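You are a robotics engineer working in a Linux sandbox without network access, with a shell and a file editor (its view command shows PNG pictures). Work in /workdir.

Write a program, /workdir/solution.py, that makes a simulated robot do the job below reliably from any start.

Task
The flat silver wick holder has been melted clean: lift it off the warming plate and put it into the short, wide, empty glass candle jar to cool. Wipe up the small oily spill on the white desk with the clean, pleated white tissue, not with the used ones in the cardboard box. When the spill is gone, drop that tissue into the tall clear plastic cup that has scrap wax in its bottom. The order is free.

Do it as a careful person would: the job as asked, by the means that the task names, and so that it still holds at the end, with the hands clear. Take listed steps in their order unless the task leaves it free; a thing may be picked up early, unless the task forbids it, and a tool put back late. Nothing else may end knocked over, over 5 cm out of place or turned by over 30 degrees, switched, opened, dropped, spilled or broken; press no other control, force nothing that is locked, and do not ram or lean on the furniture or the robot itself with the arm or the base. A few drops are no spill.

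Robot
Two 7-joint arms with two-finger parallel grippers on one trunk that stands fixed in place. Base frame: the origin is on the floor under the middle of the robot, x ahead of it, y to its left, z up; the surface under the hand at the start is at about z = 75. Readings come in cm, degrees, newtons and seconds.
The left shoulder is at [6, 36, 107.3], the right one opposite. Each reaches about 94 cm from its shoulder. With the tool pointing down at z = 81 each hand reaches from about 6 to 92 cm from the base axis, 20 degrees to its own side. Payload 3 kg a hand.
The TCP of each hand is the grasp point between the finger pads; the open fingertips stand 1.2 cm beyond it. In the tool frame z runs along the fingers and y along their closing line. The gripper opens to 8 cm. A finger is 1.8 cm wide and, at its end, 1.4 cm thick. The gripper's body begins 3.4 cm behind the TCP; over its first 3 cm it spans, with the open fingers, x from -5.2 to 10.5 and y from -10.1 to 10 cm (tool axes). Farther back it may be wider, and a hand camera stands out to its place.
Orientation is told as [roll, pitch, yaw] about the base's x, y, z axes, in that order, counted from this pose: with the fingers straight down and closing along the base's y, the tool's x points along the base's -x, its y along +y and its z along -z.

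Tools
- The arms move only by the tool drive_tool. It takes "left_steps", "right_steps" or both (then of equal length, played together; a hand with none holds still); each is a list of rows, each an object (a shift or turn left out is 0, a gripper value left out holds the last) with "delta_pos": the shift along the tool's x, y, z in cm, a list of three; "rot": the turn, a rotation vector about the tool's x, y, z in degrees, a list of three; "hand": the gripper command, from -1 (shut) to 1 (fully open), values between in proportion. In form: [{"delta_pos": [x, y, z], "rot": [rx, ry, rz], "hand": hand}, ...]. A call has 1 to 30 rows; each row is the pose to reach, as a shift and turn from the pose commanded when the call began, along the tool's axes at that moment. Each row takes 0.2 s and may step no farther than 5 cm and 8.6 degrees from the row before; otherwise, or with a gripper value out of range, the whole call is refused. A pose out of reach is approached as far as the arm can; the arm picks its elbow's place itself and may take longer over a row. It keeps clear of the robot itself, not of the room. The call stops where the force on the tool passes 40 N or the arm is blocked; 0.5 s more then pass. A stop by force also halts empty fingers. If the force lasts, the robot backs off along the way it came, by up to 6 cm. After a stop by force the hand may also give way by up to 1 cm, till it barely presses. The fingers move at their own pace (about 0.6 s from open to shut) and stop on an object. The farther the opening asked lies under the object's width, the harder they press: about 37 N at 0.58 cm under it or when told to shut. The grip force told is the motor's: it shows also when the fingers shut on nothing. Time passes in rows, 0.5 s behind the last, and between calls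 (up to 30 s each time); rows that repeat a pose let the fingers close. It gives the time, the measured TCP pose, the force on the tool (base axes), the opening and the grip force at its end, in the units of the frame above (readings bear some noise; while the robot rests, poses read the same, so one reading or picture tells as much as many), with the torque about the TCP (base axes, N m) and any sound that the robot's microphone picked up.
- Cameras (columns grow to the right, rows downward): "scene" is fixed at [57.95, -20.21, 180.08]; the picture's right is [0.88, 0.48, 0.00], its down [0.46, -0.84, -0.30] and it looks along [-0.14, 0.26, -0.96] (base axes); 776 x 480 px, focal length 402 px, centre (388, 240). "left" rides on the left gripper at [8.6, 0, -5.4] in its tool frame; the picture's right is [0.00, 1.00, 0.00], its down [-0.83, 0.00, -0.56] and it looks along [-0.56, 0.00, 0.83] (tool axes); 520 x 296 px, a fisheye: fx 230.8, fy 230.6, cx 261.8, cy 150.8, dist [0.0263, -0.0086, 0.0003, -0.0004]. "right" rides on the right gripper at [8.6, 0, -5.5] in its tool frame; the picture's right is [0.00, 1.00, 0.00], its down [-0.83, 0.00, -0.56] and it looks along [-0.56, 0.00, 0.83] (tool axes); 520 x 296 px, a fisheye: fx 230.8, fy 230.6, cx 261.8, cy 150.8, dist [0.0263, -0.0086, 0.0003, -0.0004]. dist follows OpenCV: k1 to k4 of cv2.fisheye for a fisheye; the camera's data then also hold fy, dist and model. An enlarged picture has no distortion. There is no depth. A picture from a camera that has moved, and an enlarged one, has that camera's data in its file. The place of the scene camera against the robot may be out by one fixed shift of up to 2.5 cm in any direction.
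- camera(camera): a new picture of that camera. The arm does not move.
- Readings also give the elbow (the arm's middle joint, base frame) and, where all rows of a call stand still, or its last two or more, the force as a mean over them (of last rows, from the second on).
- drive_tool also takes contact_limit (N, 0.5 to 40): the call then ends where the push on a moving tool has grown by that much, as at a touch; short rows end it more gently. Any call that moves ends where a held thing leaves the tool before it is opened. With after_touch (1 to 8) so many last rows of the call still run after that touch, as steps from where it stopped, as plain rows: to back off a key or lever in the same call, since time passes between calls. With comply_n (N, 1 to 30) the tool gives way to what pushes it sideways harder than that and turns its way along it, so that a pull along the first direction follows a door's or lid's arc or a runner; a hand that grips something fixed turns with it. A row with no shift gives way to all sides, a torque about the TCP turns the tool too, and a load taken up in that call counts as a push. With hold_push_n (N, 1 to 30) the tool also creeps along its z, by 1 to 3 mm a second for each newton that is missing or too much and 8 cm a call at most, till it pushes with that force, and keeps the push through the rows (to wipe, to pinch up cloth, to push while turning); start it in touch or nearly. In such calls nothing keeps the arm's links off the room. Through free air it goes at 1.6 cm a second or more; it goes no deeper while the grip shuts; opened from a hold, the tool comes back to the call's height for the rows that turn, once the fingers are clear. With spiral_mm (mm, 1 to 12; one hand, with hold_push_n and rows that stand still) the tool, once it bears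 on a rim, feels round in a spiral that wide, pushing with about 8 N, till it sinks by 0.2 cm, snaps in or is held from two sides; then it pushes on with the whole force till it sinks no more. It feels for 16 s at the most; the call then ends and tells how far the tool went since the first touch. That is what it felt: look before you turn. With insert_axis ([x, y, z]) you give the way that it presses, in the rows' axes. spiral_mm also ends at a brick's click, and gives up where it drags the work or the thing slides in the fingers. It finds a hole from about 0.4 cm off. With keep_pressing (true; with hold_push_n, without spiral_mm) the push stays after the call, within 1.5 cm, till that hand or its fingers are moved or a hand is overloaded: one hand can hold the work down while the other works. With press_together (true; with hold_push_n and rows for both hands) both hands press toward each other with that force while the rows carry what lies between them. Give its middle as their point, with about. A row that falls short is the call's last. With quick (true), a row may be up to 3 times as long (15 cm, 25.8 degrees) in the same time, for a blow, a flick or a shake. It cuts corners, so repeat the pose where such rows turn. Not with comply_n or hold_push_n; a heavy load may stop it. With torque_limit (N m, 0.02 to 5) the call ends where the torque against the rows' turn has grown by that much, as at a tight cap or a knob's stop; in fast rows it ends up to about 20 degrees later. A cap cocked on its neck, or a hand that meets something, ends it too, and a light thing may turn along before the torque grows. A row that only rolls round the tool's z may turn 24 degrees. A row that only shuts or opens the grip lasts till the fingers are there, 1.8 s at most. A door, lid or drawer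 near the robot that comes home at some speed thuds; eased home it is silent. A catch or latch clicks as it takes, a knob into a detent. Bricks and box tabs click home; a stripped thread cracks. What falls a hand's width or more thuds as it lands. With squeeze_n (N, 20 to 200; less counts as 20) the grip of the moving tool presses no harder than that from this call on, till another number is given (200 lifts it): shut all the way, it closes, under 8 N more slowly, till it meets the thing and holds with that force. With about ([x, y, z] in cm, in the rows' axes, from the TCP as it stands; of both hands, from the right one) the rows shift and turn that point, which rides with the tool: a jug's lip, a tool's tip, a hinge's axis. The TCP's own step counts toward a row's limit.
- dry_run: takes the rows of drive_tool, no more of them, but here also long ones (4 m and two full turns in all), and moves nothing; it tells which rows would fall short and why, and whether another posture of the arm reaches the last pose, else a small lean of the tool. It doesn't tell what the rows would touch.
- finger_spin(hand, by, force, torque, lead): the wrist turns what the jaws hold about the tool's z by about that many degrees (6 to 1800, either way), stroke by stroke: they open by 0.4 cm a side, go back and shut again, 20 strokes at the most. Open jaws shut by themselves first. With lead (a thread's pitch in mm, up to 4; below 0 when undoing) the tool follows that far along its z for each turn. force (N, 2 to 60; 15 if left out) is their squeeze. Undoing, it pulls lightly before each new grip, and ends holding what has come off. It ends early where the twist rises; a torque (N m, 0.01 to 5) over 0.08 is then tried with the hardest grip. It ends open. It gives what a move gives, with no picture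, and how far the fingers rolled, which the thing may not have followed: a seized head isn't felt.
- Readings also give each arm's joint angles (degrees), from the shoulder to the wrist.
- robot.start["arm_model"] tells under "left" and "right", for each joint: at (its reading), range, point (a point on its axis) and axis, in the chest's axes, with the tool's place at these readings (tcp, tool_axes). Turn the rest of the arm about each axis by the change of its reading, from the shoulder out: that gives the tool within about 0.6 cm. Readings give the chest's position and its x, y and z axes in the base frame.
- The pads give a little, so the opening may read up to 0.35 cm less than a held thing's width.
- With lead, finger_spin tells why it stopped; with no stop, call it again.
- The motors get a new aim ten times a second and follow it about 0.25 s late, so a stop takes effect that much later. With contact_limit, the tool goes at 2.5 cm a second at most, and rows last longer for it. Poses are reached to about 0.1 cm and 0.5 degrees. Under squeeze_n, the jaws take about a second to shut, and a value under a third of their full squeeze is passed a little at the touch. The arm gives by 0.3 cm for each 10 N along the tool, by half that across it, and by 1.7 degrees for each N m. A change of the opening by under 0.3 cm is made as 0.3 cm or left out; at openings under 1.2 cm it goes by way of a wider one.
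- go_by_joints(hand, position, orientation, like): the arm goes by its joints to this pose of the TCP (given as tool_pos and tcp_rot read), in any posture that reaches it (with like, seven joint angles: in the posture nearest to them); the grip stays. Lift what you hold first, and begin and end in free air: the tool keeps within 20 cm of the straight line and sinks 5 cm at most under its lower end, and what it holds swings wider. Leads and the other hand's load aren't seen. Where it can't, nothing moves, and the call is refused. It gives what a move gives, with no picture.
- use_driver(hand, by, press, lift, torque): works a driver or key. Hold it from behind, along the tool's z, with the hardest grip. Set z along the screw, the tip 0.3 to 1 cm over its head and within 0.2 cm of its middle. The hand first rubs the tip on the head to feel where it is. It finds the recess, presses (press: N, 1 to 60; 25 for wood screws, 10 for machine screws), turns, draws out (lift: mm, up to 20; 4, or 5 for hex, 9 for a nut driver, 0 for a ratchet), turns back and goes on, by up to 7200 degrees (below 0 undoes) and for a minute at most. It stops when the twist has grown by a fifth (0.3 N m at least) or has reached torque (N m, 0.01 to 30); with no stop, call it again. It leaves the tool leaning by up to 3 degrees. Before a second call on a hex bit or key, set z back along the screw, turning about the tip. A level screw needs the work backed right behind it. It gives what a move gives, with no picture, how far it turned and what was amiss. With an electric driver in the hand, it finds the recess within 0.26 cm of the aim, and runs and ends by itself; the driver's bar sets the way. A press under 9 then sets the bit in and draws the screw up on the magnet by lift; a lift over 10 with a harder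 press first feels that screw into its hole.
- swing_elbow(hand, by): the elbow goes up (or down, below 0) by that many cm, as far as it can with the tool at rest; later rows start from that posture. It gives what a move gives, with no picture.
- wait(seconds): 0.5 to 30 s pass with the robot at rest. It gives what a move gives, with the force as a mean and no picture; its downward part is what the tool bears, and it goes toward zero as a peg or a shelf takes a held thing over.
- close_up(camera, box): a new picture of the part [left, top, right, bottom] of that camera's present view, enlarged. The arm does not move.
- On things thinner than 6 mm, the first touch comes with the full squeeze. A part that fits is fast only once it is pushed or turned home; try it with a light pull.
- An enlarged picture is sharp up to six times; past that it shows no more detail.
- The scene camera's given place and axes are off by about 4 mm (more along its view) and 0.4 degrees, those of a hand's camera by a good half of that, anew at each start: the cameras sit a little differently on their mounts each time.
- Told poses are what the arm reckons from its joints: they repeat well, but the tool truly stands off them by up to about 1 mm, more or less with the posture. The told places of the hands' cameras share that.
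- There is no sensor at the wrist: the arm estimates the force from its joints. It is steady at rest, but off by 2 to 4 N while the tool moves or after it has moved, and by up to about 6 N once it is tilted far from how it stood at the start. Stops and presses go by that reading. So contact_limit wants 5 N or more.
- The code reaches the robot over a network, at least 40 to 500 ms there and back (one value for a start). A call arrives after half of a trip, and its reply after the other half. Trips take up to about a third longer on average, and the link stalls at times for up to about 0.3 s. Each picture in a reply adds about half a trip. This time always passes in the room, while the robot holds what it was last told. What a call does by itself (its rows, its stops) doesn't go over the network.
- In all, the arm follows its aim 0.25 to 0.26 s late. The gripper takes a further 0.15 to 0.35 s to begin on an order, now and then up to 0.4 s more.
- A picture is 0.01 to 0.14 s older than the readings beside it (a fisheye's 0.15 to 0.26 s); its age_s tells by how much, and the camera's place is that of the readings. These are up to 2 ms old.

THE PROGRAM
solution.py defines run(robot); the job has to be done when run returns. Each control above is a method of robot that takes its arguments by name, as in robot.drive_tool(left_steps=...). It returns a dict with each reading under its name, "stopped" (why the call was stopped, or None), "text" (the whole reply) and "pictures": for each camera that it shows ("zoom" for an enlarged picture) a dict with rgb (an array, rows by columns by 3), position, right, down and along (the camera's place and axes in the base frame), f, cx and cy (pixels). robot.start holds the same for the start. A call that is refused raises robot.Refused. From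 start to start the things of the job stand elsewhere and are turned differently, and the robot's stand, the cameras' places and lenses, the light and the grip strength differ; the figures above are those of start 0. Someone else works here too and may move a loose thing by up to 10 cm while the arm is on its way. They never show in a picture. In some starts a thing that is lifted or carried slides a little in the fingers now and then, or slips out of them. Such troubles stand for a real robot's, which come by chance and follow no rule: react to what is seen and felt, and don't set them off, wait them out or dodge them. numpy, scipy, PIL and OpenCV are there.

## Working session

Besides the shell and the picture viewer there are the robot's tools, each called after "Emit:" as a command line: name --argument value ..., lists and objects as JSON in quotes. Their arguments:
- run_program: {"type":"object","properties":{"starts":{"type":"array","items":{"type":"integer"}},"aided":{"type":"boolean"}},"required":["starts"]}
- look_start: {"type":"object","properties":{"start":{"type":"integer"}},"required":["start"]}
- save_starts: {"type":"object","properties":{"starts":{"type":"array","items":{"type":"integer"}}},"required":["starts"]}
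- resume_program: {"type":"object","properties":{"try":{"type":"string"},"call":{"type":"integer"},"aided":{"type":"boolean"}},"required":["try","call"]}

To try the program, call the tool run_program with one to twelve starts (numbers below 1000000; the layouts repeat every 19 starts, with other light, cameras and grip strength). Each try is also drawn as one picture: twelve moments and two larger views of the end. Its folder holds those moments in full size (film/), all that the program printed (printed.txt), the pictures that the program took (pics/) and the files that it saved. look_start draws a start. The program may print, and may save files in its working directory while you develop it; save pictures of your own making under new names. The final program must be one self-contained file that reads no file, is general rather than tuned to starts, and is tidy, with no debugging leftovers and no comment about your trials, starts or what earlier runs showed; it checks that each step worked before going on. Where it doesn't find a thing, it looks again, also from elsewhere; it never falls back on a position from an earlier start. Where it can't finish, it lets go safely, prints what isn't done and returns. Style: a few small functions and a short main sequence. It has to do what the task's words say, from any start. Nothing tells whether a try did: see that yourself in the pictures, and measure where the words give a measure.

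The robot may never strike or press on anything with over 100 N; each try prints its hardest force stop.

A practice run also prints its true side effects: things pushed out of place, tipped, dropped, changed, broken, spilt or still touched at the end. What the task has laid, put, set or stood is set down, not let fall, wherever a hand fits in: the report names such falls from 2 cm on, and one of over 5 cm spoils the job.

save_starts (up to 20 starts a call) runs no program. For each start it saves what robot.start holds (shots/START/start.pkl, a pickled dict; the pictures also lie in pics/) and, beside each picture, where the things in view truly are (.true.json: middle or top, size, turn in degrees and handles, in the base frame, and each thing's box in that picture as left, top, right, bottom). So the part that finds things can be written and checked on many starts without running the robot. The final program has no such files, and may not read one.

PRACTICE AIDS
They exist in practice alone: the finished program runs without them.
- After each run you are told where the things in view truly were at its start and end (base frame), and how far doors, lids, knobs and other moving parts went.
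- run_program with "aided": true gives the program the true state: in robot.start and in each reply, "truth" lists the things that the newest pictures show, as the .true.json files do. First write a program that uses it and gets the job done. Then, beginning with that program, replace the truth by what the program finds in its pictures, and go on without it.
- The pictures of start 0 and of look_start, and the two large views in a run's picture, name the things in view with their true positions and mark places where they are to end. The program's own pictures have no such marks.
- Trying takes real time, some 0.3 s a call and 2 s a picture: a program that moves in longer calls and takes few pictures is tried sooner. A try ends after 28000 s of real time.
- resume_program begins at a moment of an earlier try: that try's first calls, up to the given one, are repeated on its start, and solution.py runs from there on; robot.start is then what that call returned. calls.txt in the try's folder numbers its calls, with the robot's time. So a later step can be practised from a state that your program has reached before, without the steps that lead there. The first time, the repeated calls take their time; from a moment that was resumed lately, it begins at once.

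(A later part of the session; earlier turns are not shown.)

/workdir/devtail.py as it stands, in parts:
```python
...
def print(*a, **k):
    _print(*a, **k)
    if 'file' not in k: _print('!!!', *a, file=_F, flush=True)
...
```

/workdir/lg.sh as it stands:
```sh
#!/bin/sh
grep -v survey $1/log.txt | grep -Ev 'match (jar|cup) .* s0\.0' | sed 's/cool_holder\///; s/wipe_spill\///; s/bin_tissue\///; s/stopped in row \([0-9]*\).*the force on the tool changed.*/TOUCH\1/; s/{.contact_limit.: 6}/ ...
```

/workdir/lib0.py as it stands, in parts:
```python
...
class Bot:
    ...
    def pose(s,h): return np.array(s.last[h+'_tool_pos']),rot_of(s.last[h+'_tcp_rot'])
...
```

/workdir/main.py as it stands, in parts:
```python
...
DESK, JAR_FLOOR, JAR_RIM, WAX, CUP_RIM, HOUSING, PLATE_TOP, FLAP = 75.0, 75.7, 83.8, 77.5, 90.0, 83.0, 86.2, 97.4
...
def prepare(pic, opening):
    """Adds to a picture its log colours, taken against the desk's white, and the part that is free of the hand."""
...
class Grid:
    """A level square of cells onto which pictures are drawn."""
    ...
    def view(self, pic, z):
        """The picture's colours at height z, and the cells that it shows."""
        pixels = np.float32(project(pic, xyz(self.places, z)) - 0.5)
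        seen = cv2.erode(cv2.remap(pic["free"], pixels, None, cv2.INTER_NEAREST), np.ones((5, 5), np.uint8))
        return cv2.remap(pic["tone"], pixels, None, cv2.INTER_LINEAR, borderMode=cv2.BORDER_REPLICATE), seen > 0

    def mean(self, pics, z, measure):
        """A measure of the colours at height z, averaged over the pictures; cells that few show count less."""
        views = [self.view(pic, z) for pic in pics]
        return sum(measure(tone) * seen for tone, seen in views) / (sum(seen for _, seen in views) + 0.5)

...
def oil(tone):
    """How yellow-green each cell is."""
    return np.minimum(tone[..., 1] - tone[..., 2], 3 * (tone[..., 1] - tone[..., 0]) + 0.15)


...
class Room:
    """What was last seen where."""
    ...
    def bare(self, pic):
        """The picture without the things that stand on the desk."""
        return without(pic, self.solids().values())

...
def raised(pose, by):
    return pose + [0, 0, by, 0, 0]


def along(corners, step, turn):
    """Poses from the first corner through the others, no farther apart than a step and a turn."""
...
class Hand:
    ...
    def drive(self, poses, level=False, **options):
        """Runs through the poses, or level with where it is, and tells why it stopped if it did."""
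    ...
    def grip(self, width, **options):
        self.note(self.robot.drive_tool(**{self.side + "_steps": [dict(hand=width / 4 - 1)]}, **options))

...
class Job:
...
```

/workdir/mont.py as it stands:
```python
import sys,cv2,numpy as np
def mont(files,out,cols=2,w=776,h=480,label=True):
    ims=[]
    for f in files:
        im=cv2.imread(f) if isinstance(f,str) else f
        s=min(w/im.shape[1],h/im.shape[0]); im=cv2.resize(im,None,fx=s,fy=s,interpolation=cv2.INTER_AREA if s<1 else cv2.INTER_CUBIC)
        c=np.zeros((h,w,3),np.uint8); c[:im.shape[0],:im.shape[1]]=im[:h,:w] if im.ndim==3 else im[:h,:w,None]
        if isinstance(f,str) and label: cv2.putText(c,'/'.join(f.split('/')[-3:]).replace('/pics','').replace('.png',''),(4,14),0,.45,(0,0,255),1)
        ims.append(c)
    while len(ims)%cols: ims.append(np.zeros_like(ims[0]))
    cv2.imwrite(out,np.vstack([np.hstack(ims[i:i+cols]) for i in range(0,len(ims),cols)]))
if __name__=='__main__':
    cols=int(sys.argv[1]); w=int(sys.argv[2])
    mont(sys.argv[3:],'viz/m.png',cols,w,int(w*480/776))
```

View /workdir/runs/017_start11/film.png

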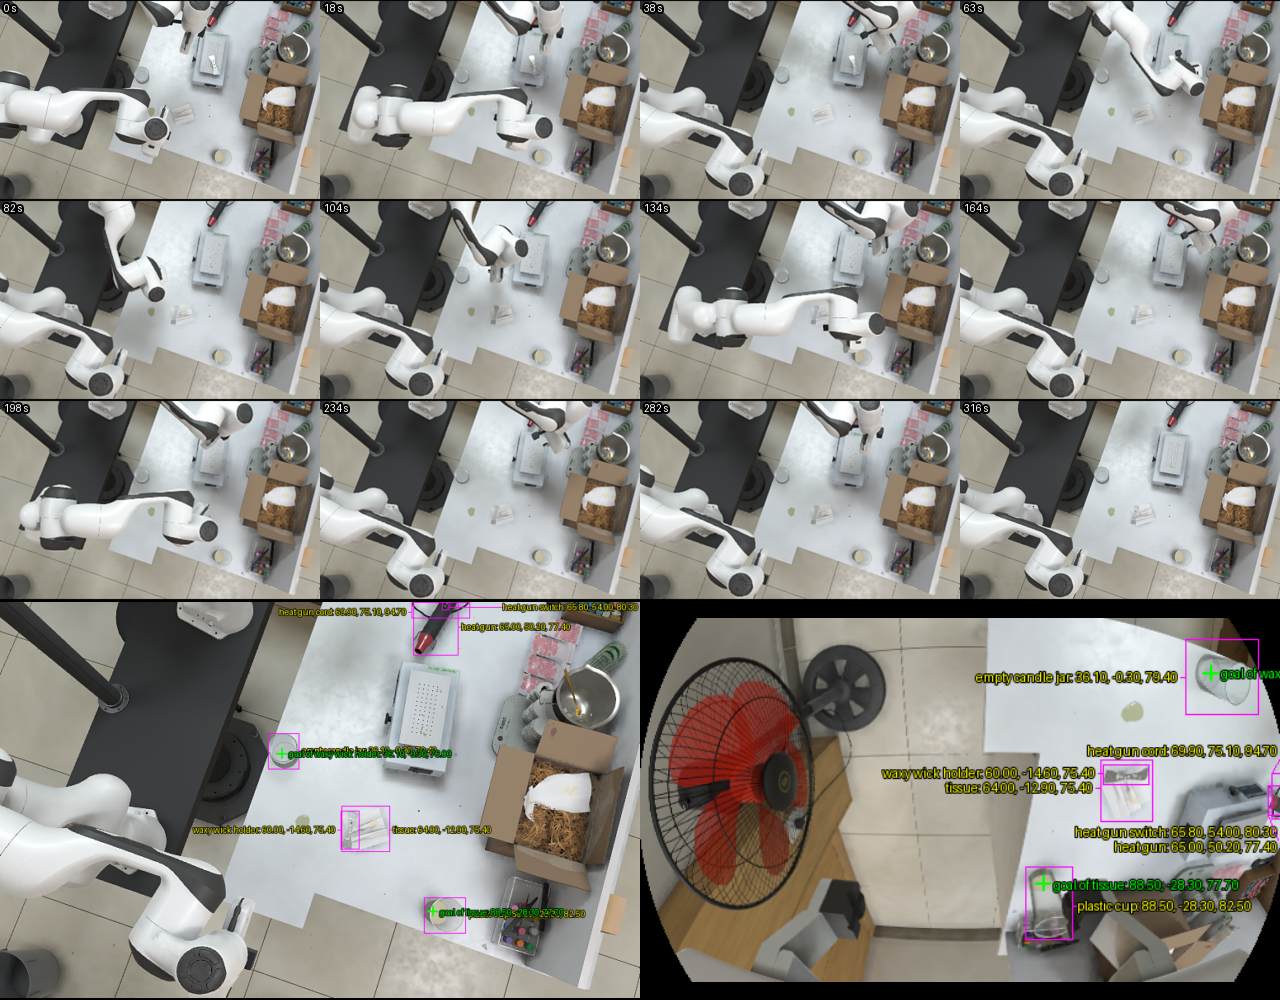

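```bash
cd /workdir && cat x1.py; grep -n "find_spill\|find_tissue\|match plate\|match box" runs/017_start11/log.txt; for r in 013_start42; do W=170 ./lg.sh runs/$r | grep -E "squeeze|left the|moved waxy|!!!" ; done
cat > x2.py <<'E'
def _run(robot):
    job = Job(robot); h = job.left
    print(h.pose, h.width)
    h.grip(0, squeeze_n=SQ)
    for k in range(8):
        h.drive([raised(h.pose, 0.5)])
        r = robot.camera(camera='left'); t = _T['waxy wick holder']
        print(np.round(h.pose[:3], 2), h.width, t['centre'], t.get('yaw'), t.get('tilt'))
    for k in range(4):
        print(h.drive(along([h.pose, h.pose + [-1, 0, 1, 0, -10]], 3, 6)), h.width)
E
(cat main.py devtail.py; echo SQ=25; cat x2.py) > solution.py
```

```text
def _run(robot):
    h=Hand(robot,'left',(-225,60),(45,48,115,0,0))
    h.move(np.array([66,18,104,-90,34.])); h.picture()
    for g,dy,up,sq in [(2.8,.4,.1,30),(2.8,-.4,.1,30),(1.3,.4,.1,30),(1.3,-.4,.1,30),(0.6,.4,.1,30),(0.6,-.4,.2,30),(0,.4,.15,30),(1.3,.6,.25,20),(1.8,-.6,.15,20),(1.3,0,.15,20),(2.2,.3,.15,20),(0.9,-.3,.15,20)]:
        t=_T['waxy wick holder']; c=complex(*t['centre'][:2]); yaw=(t['yaw']+180)%180-180
        y2=yaw+(4 if dy>0 else -4)
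        pose=pose_with(FINGER_CORNER,xyz(c+(g+1j*dy)*unit(yaw),86.2),y2,35)
        h.grip(5); h.move(raised(pose,3)); h.move(raised(pose,.8)); h.lower(raised(pose,-1),.15); z=h.pose[2]
        h.move(raised(h.pose,up)); r=h.note(robot.drive_tool(left_steps=[dict(hand=-1)],squeeze_n=sq)); p0=h.pose
        h.move(raised(h.pose,3),step=1); h.picture(); t2=_T['waxy wick holder']
        d=(complex(*t2['centre'][:2])-complex(*(h.pose[:3]+h.axes@FINGER_CORNER)[:2]))/unit(y2)
        print(g,dy,up,sq,'w',r['left_grip_width'],h.width,'F',np.round(r['left_wrist_force']),'stop' if r['stopped'] else '','along',round(-d.real,2),'side',round(d.imag,2),'z',round(t2['centre'][2]-h.pose[2]+z,1),'dyaw',round((t2['yaw']-y2+90)%180-90),'tilt',t2['tilt'])
        h.lower(raised(p0,.05),.3); h.grip(5); h.move(raised(h.pose,5)); h.picture()
17:    match plate (68.8,21.0) a99 s0.63 z0.0 err 0.9
18:    match box (92.4,3.4) a3 s0.59 z0.0 err 0.4
21:    find_tissue tissue (64.2,-12.0) a37 s0.50 z75.0 err 0.8
22:    find_spill  (68.0,13.1) a0 s0.00 z75.0 
95:    match plate (68.8,21.0) a99 s0.62 z0.0 err 0.9
96:    match box (92.4,3.4) a3 s0.70 z0.0 err 0.4
99:    find_tissue tissue (64.2,-12.5) a34 s0.48 z75.0 err 0.5
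100:    find_spill  (47.0,-17.2) a0 s0.01 z75.0 
143:    match plate (68.8,21.0) a99 s0.65 z0.0 err 0.9
144:    match box (92.0,3.4) a0 s0.66 z0.0 err 0.3
147:    find_tissue tissue (64.0,-12.2) a37 s0.48 z75.0 err 0.7
148:    find_spill  (76.7,13.1) a0 s0.00 z75.0 
192:    match plate (68.8,21.0) a99 s0.64 z0.0 err 0.9
193:    match box (92.4,3.4) a3 s0.65 z0.0 err 0.4
196:    find_tissue tissue (64.5,-12.5) a34 s0.47 z75.0 err 0.6
197:    find_spill  (73.1,13.1) a0 s0.00 z75.0 
47 70s pick_holder left 1 {'squeeze_n': 30} [62.45, 20.83, 87.79] [ 0 35 -93] w 1.9 28.8 F [ 2 -1 0] 
 moved waxy wick holder [62.6, 23.3, 86.6] -> [62.6, 23.3, 90.6] -93.0 0
 moved waxy wick holder [62.6, 23.3, 90.6] -> [61.8, 20.6, 86.6] -93.0 0
52 76s place_holder/close_in/travel left 18 [58.1, 22.26, 100.0] [ 0 23 -93] w 0.0 22.5 F [ 3 -1 0] stopped in row 6 (left hand): the held thing left the tool; the comman
!!! Trying again: the holder is not in the fingers
 moved waxy wick holder [61.8, 20.6, 86.6] -> [64.5, 25.2, 86.6] -93.0 0
75 114s pick_holder left 1 {'squeeze_n': 30} [64.24, 22.35, 87.9] [ 0 35 -93] w 1.93 28.7 F [4 0 3] 
 moved waxy wick holder [64.4, 24.9, 86.6] -> [64.4, 24.1, 86.6] -93.0 0
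76 116s pick_holder left 4 [64.28, 22.32, 91.77] [ 0 35 -93] w 0.0 23.3 F [ 3 -2 -1] stopped in row 4 (left hand): the held thing left the tool; the commanded pose is now
!!! Trying again: the holder is not in the fingers
 moved waxy wick holder [64.4, 24.1, 86.6] -> [64.2, 23.7, 86.6] -92.0 1
99 155s pick_holder left 1 {'squeeze_n': 30} [64.12, 21.24, 87.89] [ 0 35 -93] w 1.9 29.5 F [ 3 -2 1] 
 moved waxy wick holder [64.2, 23.7, 86.6] -> [64.2, 23.5, 90.5] -93.0 1
 moved waxy wick holder [64.2, 23.5, 90.5] -> [37.1, 28.4, 91.2] -90.0 69
 moved waxy wick holder [37.0, 28.2, 91.4] -> [37.1, 27.8, 91.3] -89.0 70
 moved waxy wick holder [37.1, 27.8, 91.3] -> [37.1, 27.8, 83.1] -90.0 70
 moved waxy wick holder [37.1, 27.8, 83.1] -> [37.0, 27.8, 80.7] -89.0 68
 moved waxy wick holder [37.0, 27.8, 80.7] -> [37.0, 27.2, 80.3] -88.0 56
!!! Trying again: the right hand has no clear way
!!! Trying again: the right hand has no clear way
!!! Trying again: the right hand has no clear way
!!! Trying again: the right hand has no clear way
!!! Trying again: the right hand has no clear way
!!! Trying again: the right hand has no clear way
!!! Not done: the spill is not wiped up
!!! Not done: the tissue is not in the cup
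```

Emit:
resume_program --try "016_start42" --call 44 --aided true

```text
start 42: the program ran to its end; ended at 76 s after 21 calls; force stops 0; side effects: none; picture: runs/018_start42/film.png
truly, at the start (base frame, cm): waxy wick holder middle [62.7, 23.6, 86.6], turned -94.0 degrees; empty candle jar middle [37.1, 27.8, 79.4], turned 10.0 degrees; tissue middle [58.9, -12.7, 75.5], its own corners [[51.7, -11.7, 75.0], [57.5, -19.8, 75.2], [66.1, -13.8, 75.4], [60.1, -5.5, 75.0]], 85% lying open; plastic cup middle [54.1, -26.3, 82.5], turned -22.0 degrees; warming plate middle [64.1, 20.1, 80.6], turned -82.0 degrees; front box flap middle [87.1, 3.1, 97.4], turned to 181.1 degrees (shut 0.0, open 200.0); warming plate dial middle [55.2, 17.5, 79.5], turned to 0.0 degrees (shut 0.0, open 210.0); warming plate switch middle [66.8, 5.5, 80.6], turned to -0.0 degrees (shut 0.0, open 24.0); left box flap middle [99.4, 19.0, 98.8], turned to 158.1 degrees (shut 0.0, open 200.0); used tissue middle [92.8, 2.9, 95.9], its own corners [[90.9, 3.3, 98.5], [91.5, 1.3, 97.9], [96.2, -0.5, 94.3], [92.9, 7.4, 95.4]], 90% lying open
truly, at the end (base frame, cm): waxy wick holder middle [62.5, 23.1, 86.6], turned -93.0 degrees; empty candle jar middle [37.1, 27.8, 79.4], turned 10.0 degrees; tissue middle [58.9, -12.7, 75.5], its own corners [[51.7, -11.7, 75.0], [57.5, -19.8, 75.2], [66.1, -13.8, 75.4], [60.1, -5.5, 75.0]], 85% lying open; plastic cup middle [54.1, -26.3, 82.5], turned -22.0 degrees; warming plate middle [64.1, 20.1, 80.6], turned -82.0 degrees; warming plate dial middle [55.2, 17.5, 79.5], turned to 0.0 degrees (shut 0.0, open 210.0); warming plate switch middle [66.8, 5.5, 80.6], turned to -0.0 degrees (shut 0.0, open 24.0);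 heat gun middle [60.0, 50.2, 77.4], turned -103.0 degrees; tare key middle [86.8, 22.9, 76.8], slid to -0.0 (shut 0.0, open 0.2); front box flap middle [87.1, 3.1, 97.4], turned to 181.1 degrees (shut 0.0, open 200.0); heat gun switch middle [60.8, 54.0, 80.3], turned to -0.0 degrees (shut 0.0, open 24.0); used tissue middle [92.8, 2.9, 95.9], its own corners [[90.9, 3.3, 98.5], [91.5, 1.3, 97.9], [96.2, -0.5, 94.3], [92.9, 7.4, 95.4]], 90% lying open; pressed bale of shredded paper middle [95.7, 8.8, 90.4], turned -88.0 degrees; left box flap middle [99.4, 19.0, 98.8], turned to 158.1 degrees (shut 0.0, open 200.0); flower plaque middle [97.5, 30.9, 85.9], turned -89.0 degrees; flower plaque middle [97.3, 31.1, 85.4], turned -88.0 degrees
truly, parts that move: front box flap turns from 0 (shut) to 200 (open) degrees: 181.1 at the start, 181.1 to 181.1 on the way, 181.1 at the end; warming plate dial turns from 0 (shut) to 210 (open) degrees: 0 at the start, 0 to 0 on the way, 0 at the end; warming plate switch turns from 0 (shut) to 24 (open) degrees: -0 at the start, -0 to -0 on the way, -0 at the end; left box flap turns from 0 (shut) to 200 (open) degrees: 158.1 at the start, 158.1 to 158.1 on the way, 158.1 at the end; heat gun switch turns from 0 (shut) to 24 (open) degrees: -0 at the start, -0 to -0 on the way, -0 at the end; right box flap turns from 0 (shut) to 200 (open) degrees: 136.1 at the start, 136.1 to 136.1 on the way, 136.1 at the end; tare key slides from 0 (shut) to 2 (open) mm: -0 at the start, -0 to -0 on the way, -0 at the end
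[ 62.43  22.18  87.69 -95.7   38.  ] 5.0
[62.4  22.14 88.26] 1.65 [62.6, 23.6, 87.2] -95.0 0
[62.4  22.16 88.74] 1.65 [62.6, 23.6, 87.6] -95.0 0
[62.41 22.18 89.23] 1.65 [62.6, 23.6, 88.1] -95.0 0
[62.42 22.09 89.74] 1.65 [62.6, 23.5, 88.6] -95.0 0
[62.42 22.15 90.27] 1.65 [62.6, 23.6, 89.2] -95.0 0
[62.41 22.14 90.7 ] 1.65 [62.6, 23.6, 89.6] -95.0 0
[62.43 22.15 91.26] 1.02 [62.5, 23.1, 86.6] -93.0 0
[62.43 22.16 91.26] 0.03 [62.5, 23.1, 86.6] -93.0 0
None 0.03
None 0.03
None 0.03
None 0.03
```

```bash
cd /workdir && cat > t13.py <<'E'
import pickle,glob,numpy as np,cv2,sys
from main import *
from mont import mont
L=pickle.load(open('runs/017_start11/log.pkl','rb'))
pics=[prepare(e['pic'],e['width']) for e in L[:8]]
room=Room(pics); bare=[room.bare(p) for p in pics]
ims=[]
for e,p in zip(L,bare):
    g=Grid(47-17j,10,.1); t,seen=g.view(p,DESK); d=abs(g.places-g.centre)
    print(e['side'],seen[d<2].mean().round(2),t[d<1].mean(0).round(2),t[(d>4)&(d<6)].mean(0).round(2),oil(t)[d<1].mean().round(2),np.ptp(t,axis=-1)[(d>4)&(d<6)].mean().round(3))
    ims.append((e['pic']['rgb'][...,::-1]*(0.6+0.4*p['free'][...,None])).astype(np.uint8))
mont(ims,'viz/m.png',3,520,296)
E
python3 t13.py
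```

```text
left 1.0 [-0.26 -0.38 -0.61] [-0.06 -0.19 -0.19] -0.23 0.132
right 1.0 [-0.19 -0.18 -0.38] [0.01 0.01 0.01] 0.17 0.007
left 1.0 [-0.2  -0.25 -0.51] [ 0.01 -0.05 -0.08] -0.0 0.09
right 1.0 [-0.22 -0.21 -0.42] [-0.02 -0.01 -0.02] 0.18 0.007
left 1.0 [-0.36 -0.44 -0.65] [-0.16 -0.25 -0.25] -0.11 0.092
right 0.38 [-0.22 -0.21 -0.42] [-0.05 -0.05 -0.08] 0.18 0.039
left 0.0 [-3.07 -3.03 -2.87] [-1.77 -1.83 -1.74] -0.16 0.193
right 0.0 [0.1  0.15 0.22] [0.09 0.14 0.2 ] -0.07 0.112
```

View /workdir/viz/m.png

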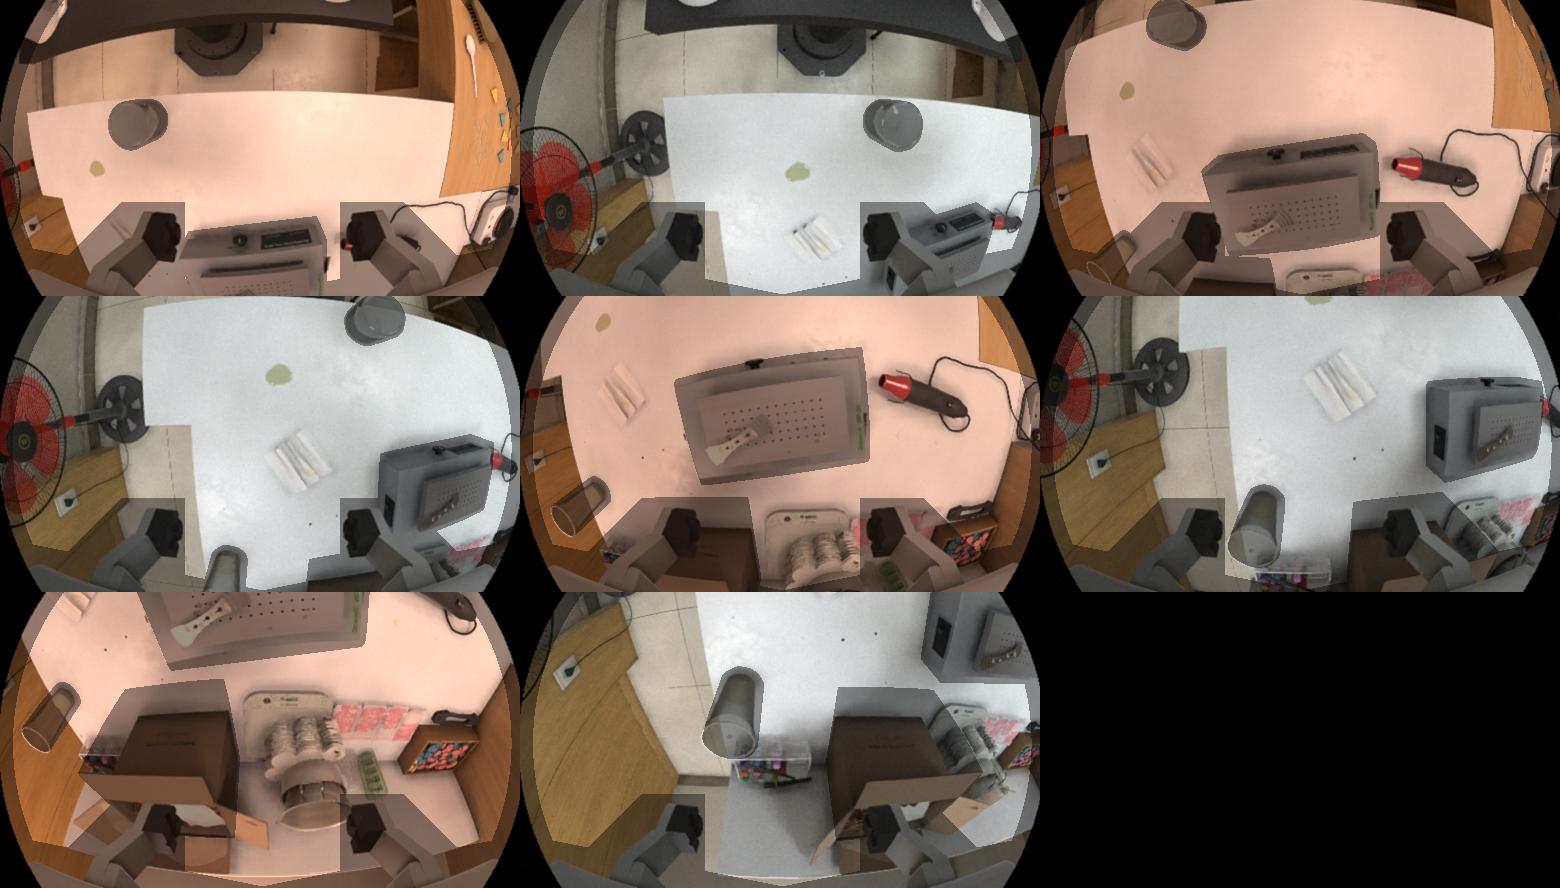

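Emit:
save_starts --starts '[1000,1001,1002,1003,1004,1005,1006,1007,1008,1009,1010,1011,1012,1013,1014,1015,1016,1017,1018,1019]'

```text
shots/1000: start.pkl, pics/000_scene.true.json, pics/000_right.true.json, pics/000_left.true.json
shots/1001: start.pkl, pics/000_scene.true.json, pics/000_right.true.json, pics/000_left.true.json
shots/1002: start.pkl, pics/000_scene.true.json, pics/000_right.true.json, pics/000_left.true.json
shots/1003: start.pkl, pics/000_scene.true.json, pics/000_right.true.json, pics/000_left.true.json
shots/1004: start.pkl, pics/000_scene.true.json, pics/000_right.true.json, pics/000_left.true.json
shots/1005: start.pkl, pics/000_scene.true.json, pics/000_right.true.json, pics/000_left.true.json
shots/1006: start.pkl, pics/000_scene.true.json, pics/000_right.true.json, pics/000_left.true.json
shots/1007: start.pkl, pics/000_scene.true.json, pics/000_right.true.json, pics/000_left.true.json
shots/1008: start.pkl, pics/000_scene.true.json, pics/000_right.true.json, pics/000_left.true.json
shots/1009: start.pkl, pics/000_scene.true.json, pics/000_right.true.json, pics/000_left.true.json
shots/1010: start.pkl, pics/000_scene.true.json, pics/000_right.true.json, pics/000_left.true.json
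shots/1011: start.pkl, pics/000_scene.true.json, pics/000_right.true.json, pics/000_left.true.json
shots/1012: start.pkl, pics/000_scene.true.json, pics/000_right.true.json, pics/000_left.true.json
shots/1013: start.pkl, pics/000_scene.true.json, pics/000_right.true.json, pics/000_left.true.json
shots/1014: start.pkl, pics/000_scene.true.json, pics/000_right.true.json, pics/000_left.true.json
shots/1015: start.pkl, pics/000_scene.true.json, pics/000_right.true.json, pics/000_left.true.json
shots/1016: start.pkl, pics/000_scene.true.json, pics/000_right.true.json, pics/000_left.true.json
shots/1017: start.pkl, pics/000_scene.true.json, pics/000_right.true.json, pics/000_left.true.json
shots/1018: start.pkl, pics/000_scene.true.json, pics/000_right.true.json, pics/000_left.true.json
shots/1019: start.pkl, pics/000_scene.true.json, pics/000_right.true.json, pics/000_left.true.json
```

Emit:
save_starts --starts '[1020,1021,1022,1023,1024,1025,1026,1027,1028,1029,1030,1031,1032,1033,1034,1035,1036,1037,1038,1039]'

```text
shots/1020: start.pkl, pics/000_scene.true.json, pics/000_right.true.json, pics/000_left.true.json
shots/1021: start.pkl, pics/000_scene.true.json, pics/000_right.true.json, pics/000_left.true.json
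shots/1022: start.pkl, pics/000_scene.true.json, pics/000_right.true.json, pics/000_left.true.json
shots/1023: start.pkl, pics/000_scene.true.json, pics/000_right.true.json, pics/000_left.true.json
shots/1024: start.pkl, pics/000_scene.true.json, pics/000_right.true.json, pics/000_left.true.json
shots/1025: start.pkl, pics/000_scene.true.json, pics/000_right.true.json, pics/000_left.true.json
shots/1026: start.pkl, pics/000_scene.true.json, pics/000_right.true.json, pics/000_left.true.json
shots/1027: start.pkl, pics/000_scene.true.json, pics/000_right.true.json, pics/000_left.true.json
shots/1028: start.pkl, pics/000_scene.true.json, pics/000_right.true.json, pics/000_left.true.json
shots/1029: start.pkl, pics/000_scene.true.json, pics/000_right.true.json, pics/000_left.true.json
shots/1030: start.pkl, pics/000_scene.true.json, pics/000_right.true.json, pics/000_left.true.json
shots/1031: start.pkl, pics/000_scene.true.json, pics/000_right.true.json, pics/000_left.true.json
shots/1032: start.pkl, pics/000_scene.true.json, pics/000_right.true.json, pics/000_left.true.json
shots/1033: start.pkl, pics/000_scene.true.json, pics/000_right.true.json, pics/000_left.true.json
shots/1034: start.pkl, pics/000_scene.true.json, pics/000_right.true.json, pics/000_left.true.json
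shots/1035: start.pkl, pics/000_scene.true.json, pics/000_right.true.json, pics/000_left.true.json
shots/1036: start.pkl, pics/000_scene.true.json, pics/000_right.true.json, pics/000_left.true.json
shots/1037: start.pkl, pics/000_scene.true.json, pics/000_right.true.json, pics/000_left.true.json
shots/1038: start.pkl, pics/000_scene.true.json, pics/000_right.true.json, pics/000_left.true.json
shots/1039: start.pkl, pics/000_scene.true.json, pics/000_right.true.json, pics/000_left.true.json
```

```bash
cd /workdir && cat > t14.py <<'E'
import pickle,glob,numpy as np,cv2,sys
from mont import mont
ims=[]
for s in list(range(19))+list(range(1000,1040)):
    S=pickle.load(open(f'shots/{s}/start.pkl','rb'))
    im=S['pictures']['right']['rgb'][...,::-1].copy(); cv2.putText(im,f'{s}',(10,40),0,1.3,(0,0,255),3); ims.append(im)
mont(ims,'viz/m.png',8,200,114)
ims=[]
for s in list(range(19))+list(range(1000,1040)):
    S=pickle.load(open(f'shots/{s}/start.pkl','rb'))
    im=S['pictures']['left']['rgb'][...,::-1].copy(); cv2.putText(im,f'{s}',(10,40),0,1.3,(0,0,255),3); ims.append(im)
mont(ims,'viz/m2.png',8,200,114)
E
python3 t14.py
```

```text
(no output)
```

View /workdir/viz/m.png

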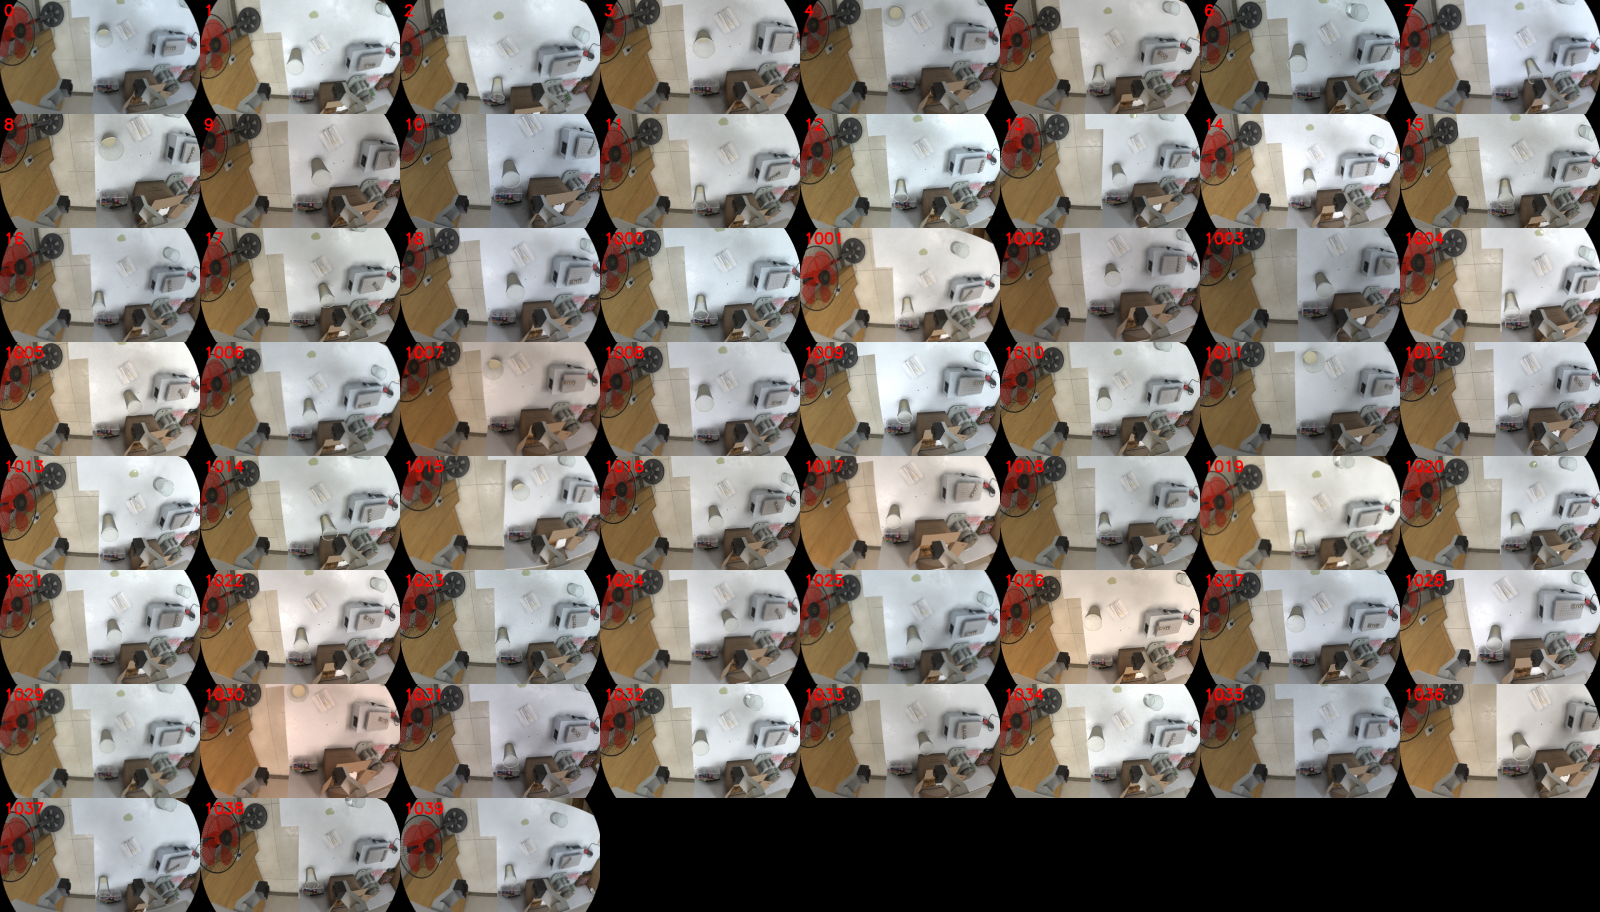

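View /workdir/viz/m2.png

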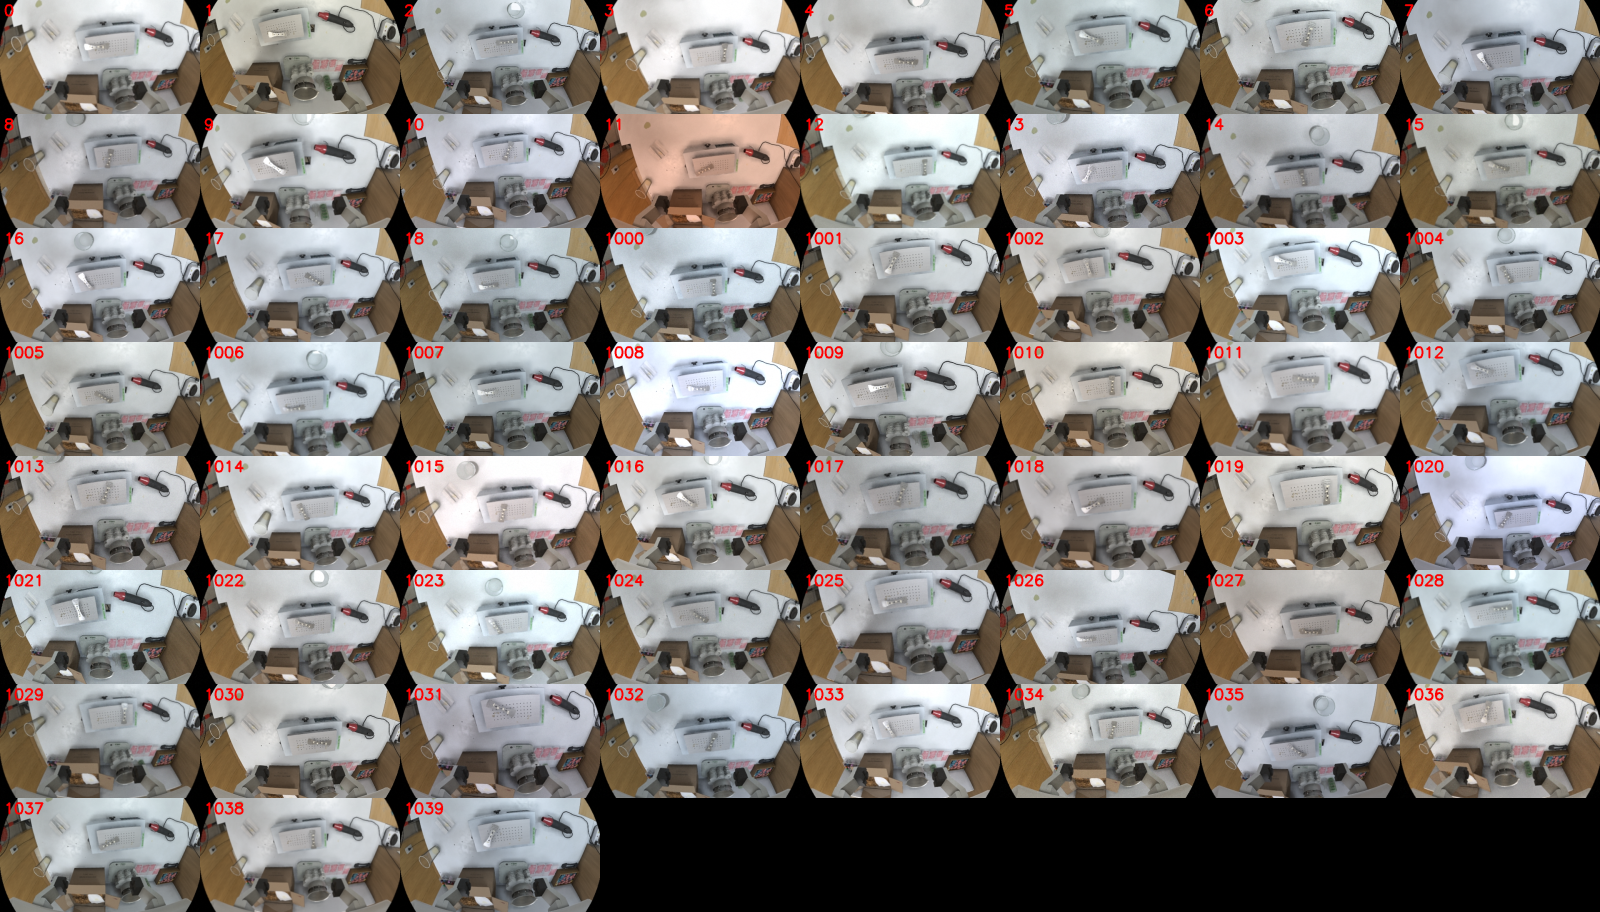

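```bash
cd /workdir && cat > t15.py <<'E'
import pickle,glob,numpy as np,cv2,sys
from mont import mont
ims=[]
for s in (12,11,3,7,9,16):
    L=pickle.load(open(f'runs/017_start{s}/log.pkl','rb'))
    seen=[]
    for e in L:
        t=e['truth'].get('waxy wick holder'); v=(t['centre'],t['yaw'],t['tilt'])
        if t['centre'][2]<77 and (not seen or abs(seen[-1][0][0]-v[0][0])>1): seen.append(v)
    print(s,seen)
    ks=[k for k,e in enumerate(L) if 'pick_tissue' in e['chain']]
    for k in ks[3:6]:
        im=L[k]['pic']['rgb'][...,::-1].copy(); cv2.putText(im,f"{s}/{k} {L[k]['chain'][-22:]}",(4,14),0,.5,(0,0,255),1); ims.append(im)
mont(ims,'viz/m.png',3,520,296)
E
python3 t15.py; for s in 12 3; do W=170 ./lg.sh runs/017_start$s | awk '/FORCED/{f=1} f' | grep -E "find_|squeeze|!!!|FORCED|relay.*TOUCH" | head -22; done
```

```text
12 [([56.6, 11.8, 75.4], -2.0, 0), ([55.5, 12.4, 75.4], 1.0, 0)]
11 [([60.0, -14.6, 75.4], 96.0, 0)]
3 [([50.2, 19.4, 75.4], 15.0, 180)]
7 [([49.2, 11.1, 75.4], -18.0, 0)]
9 [([55.8, 28.4, 75.4], 70.0, 0)]
16 [([51.3, 14.1, 75.4], -80.0, 0)]
51 76s achieve/place_holder/close_in/travel left 20 [55.53, 12.24, 99.07] [ 0 6 12] w 0.0 1.8 F [1 1 0] FORCED DROP 
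!!! Looking again: the holder is not in the fingers
 find_holder holder (56.5,11.6) a177 s0.28 z75.0 err 0.2
 find_holder holder (56.8,11.9) a177 s0.39 z75.0 err 0.3
 find_holder holder (56.8,11.9) a177 s0.36 z75.0 err 0.3
73 123s achieve/place_holder/pick_holder left 1 {'squeeze_n': 25} [55.17, 12.05, 76.54] [ 0 38 177] w 1.65 22.7 F [ 2 -1 -1] 
!!! Looking again: the holder is not in the fingers
 find_holder holder (55.6,12.6) a0 s0.40 z75.0 err 0.2
 find_holder holder (55.6,12.7) a0 s0.42 z75.0 err 0.3
 find_holder holder (55.6,12.7) a0 s0.35 z75.0 err 0.3
95 166s achieve/place_holder/pick_holder left 1 {'squeeze_n': 25} [53.96, 12.74, 76.54] [ 0 38 180] w 1.68 22.1 F [2 0 0] 
 find_tissue tissue (63.8,-13.2) a36 s0.36 z75.0 err 0.6
 find_tissue tissue (63.8,-13.0) a38 s0.33 z75.0 err 0.3
 find_tissue tissue (63.5,-13.2) a5 s0.34 z75.0 err 0.7
138 241s achieve/wipe right 11 CL [54.04, -13.85, 79.91] [ 0 0 120] w 0.0 29.4 F [2 0 1] FORCED DROP 
!!! Looking again: the tissue is not in the fingers
 find_tissue tissue (52.3,-14.6) a-63 s0.23 z75.0 err 2.4
 find_tissue tissue (51.5,-13.1) a-61 s0.21 z75.0 err 2.6
 find_tissue tissue (55.3,-14.8) a-51 s0.23 z75.0 err 2.2
!!! Looking again: the tissue is no longer where it was
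 find_tissue tissue (52.0,-14.3) a-62 s0.20 z75.0 err 2.5
 find_tissue tissue (51.0,-12.8) a-61 s0.18 z75.0 err 3.1
48 74s achieve/place_holder/close_in/travel left 17 [48.39, 17.52, 99.02] [0 4 2] w 0.0 4.2 F [ 0 0 -1] FORCED DROP 
!!! Looking again: the holder is not in the fingers
 find_holder holder (49.9,19.4) a15 s0.24 z75.0 err 0.3
 find_holder holder (49.9,19.2) a15 s0.15 z75.0 err 0.4
 find_holder holder (49.9,19.7) a15 s0.40 z75.0 err 0.4
 find_holder holder (50.5,19.5) a15 s0.29 z75.0 err 0.3
 find_holder holder (50.3,19.4) a15 s0.23 z75.0 err 0.1
77 134s achieve/place_holder/pick_holder left 1 {'squeeze_n': 25} [48.91, 19.08, 76.52] [ 0 38 -165] w 1.48 21.2 F [-1 -1 1] 
 find_tissue tissue (59.0,-13.0) a36 s0.39 z75.0 err 0.3
 find_tissue tissue (58.5,-14.0) a37 s0.33 z75.0 err 1.4
 find_tissue tissue (58.8,-14.2) a42 s0.44 z75.0 err 1.6
150 275s achieve/tissue_in_cup/seek/look/travel right 12 [59.26, -21.53, 99.78] [ 0 12 0] w 0.0 33.3 F [ 1 -1 2] FORCED DROP 
!!! Looking again: the tissue is not in the fingers
 find_tissue tissue (57.0,-23.3) a-18 s0.04 z75.0 err 1.3
 find_tissue tissue (52.0,-10.8) a9 s0.03 z75.0 err 12.1
 find_tissue tissue (57.8,-22.3) a-25 s0.06 z75.0 err 1.2
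!!! Looking again: the tissue is not to be seen
 find_tissue tissue (89.5,23.2) a-65 s0.17 z75.0 err 55.9
 find_spill (106.1,52.1) a0 s0.05 z75.0 
 find_tissue tissue (57.5,-24.5) a-10 s0.04 z75.0 err 2.7
 find_tissue tissue (57.3,-24.5) a-7 s0.03 z75.0 err 2.6
 find_tissue tissue (56.8,-23.0) a-27 s0.07 z75.0 err 1.0
```

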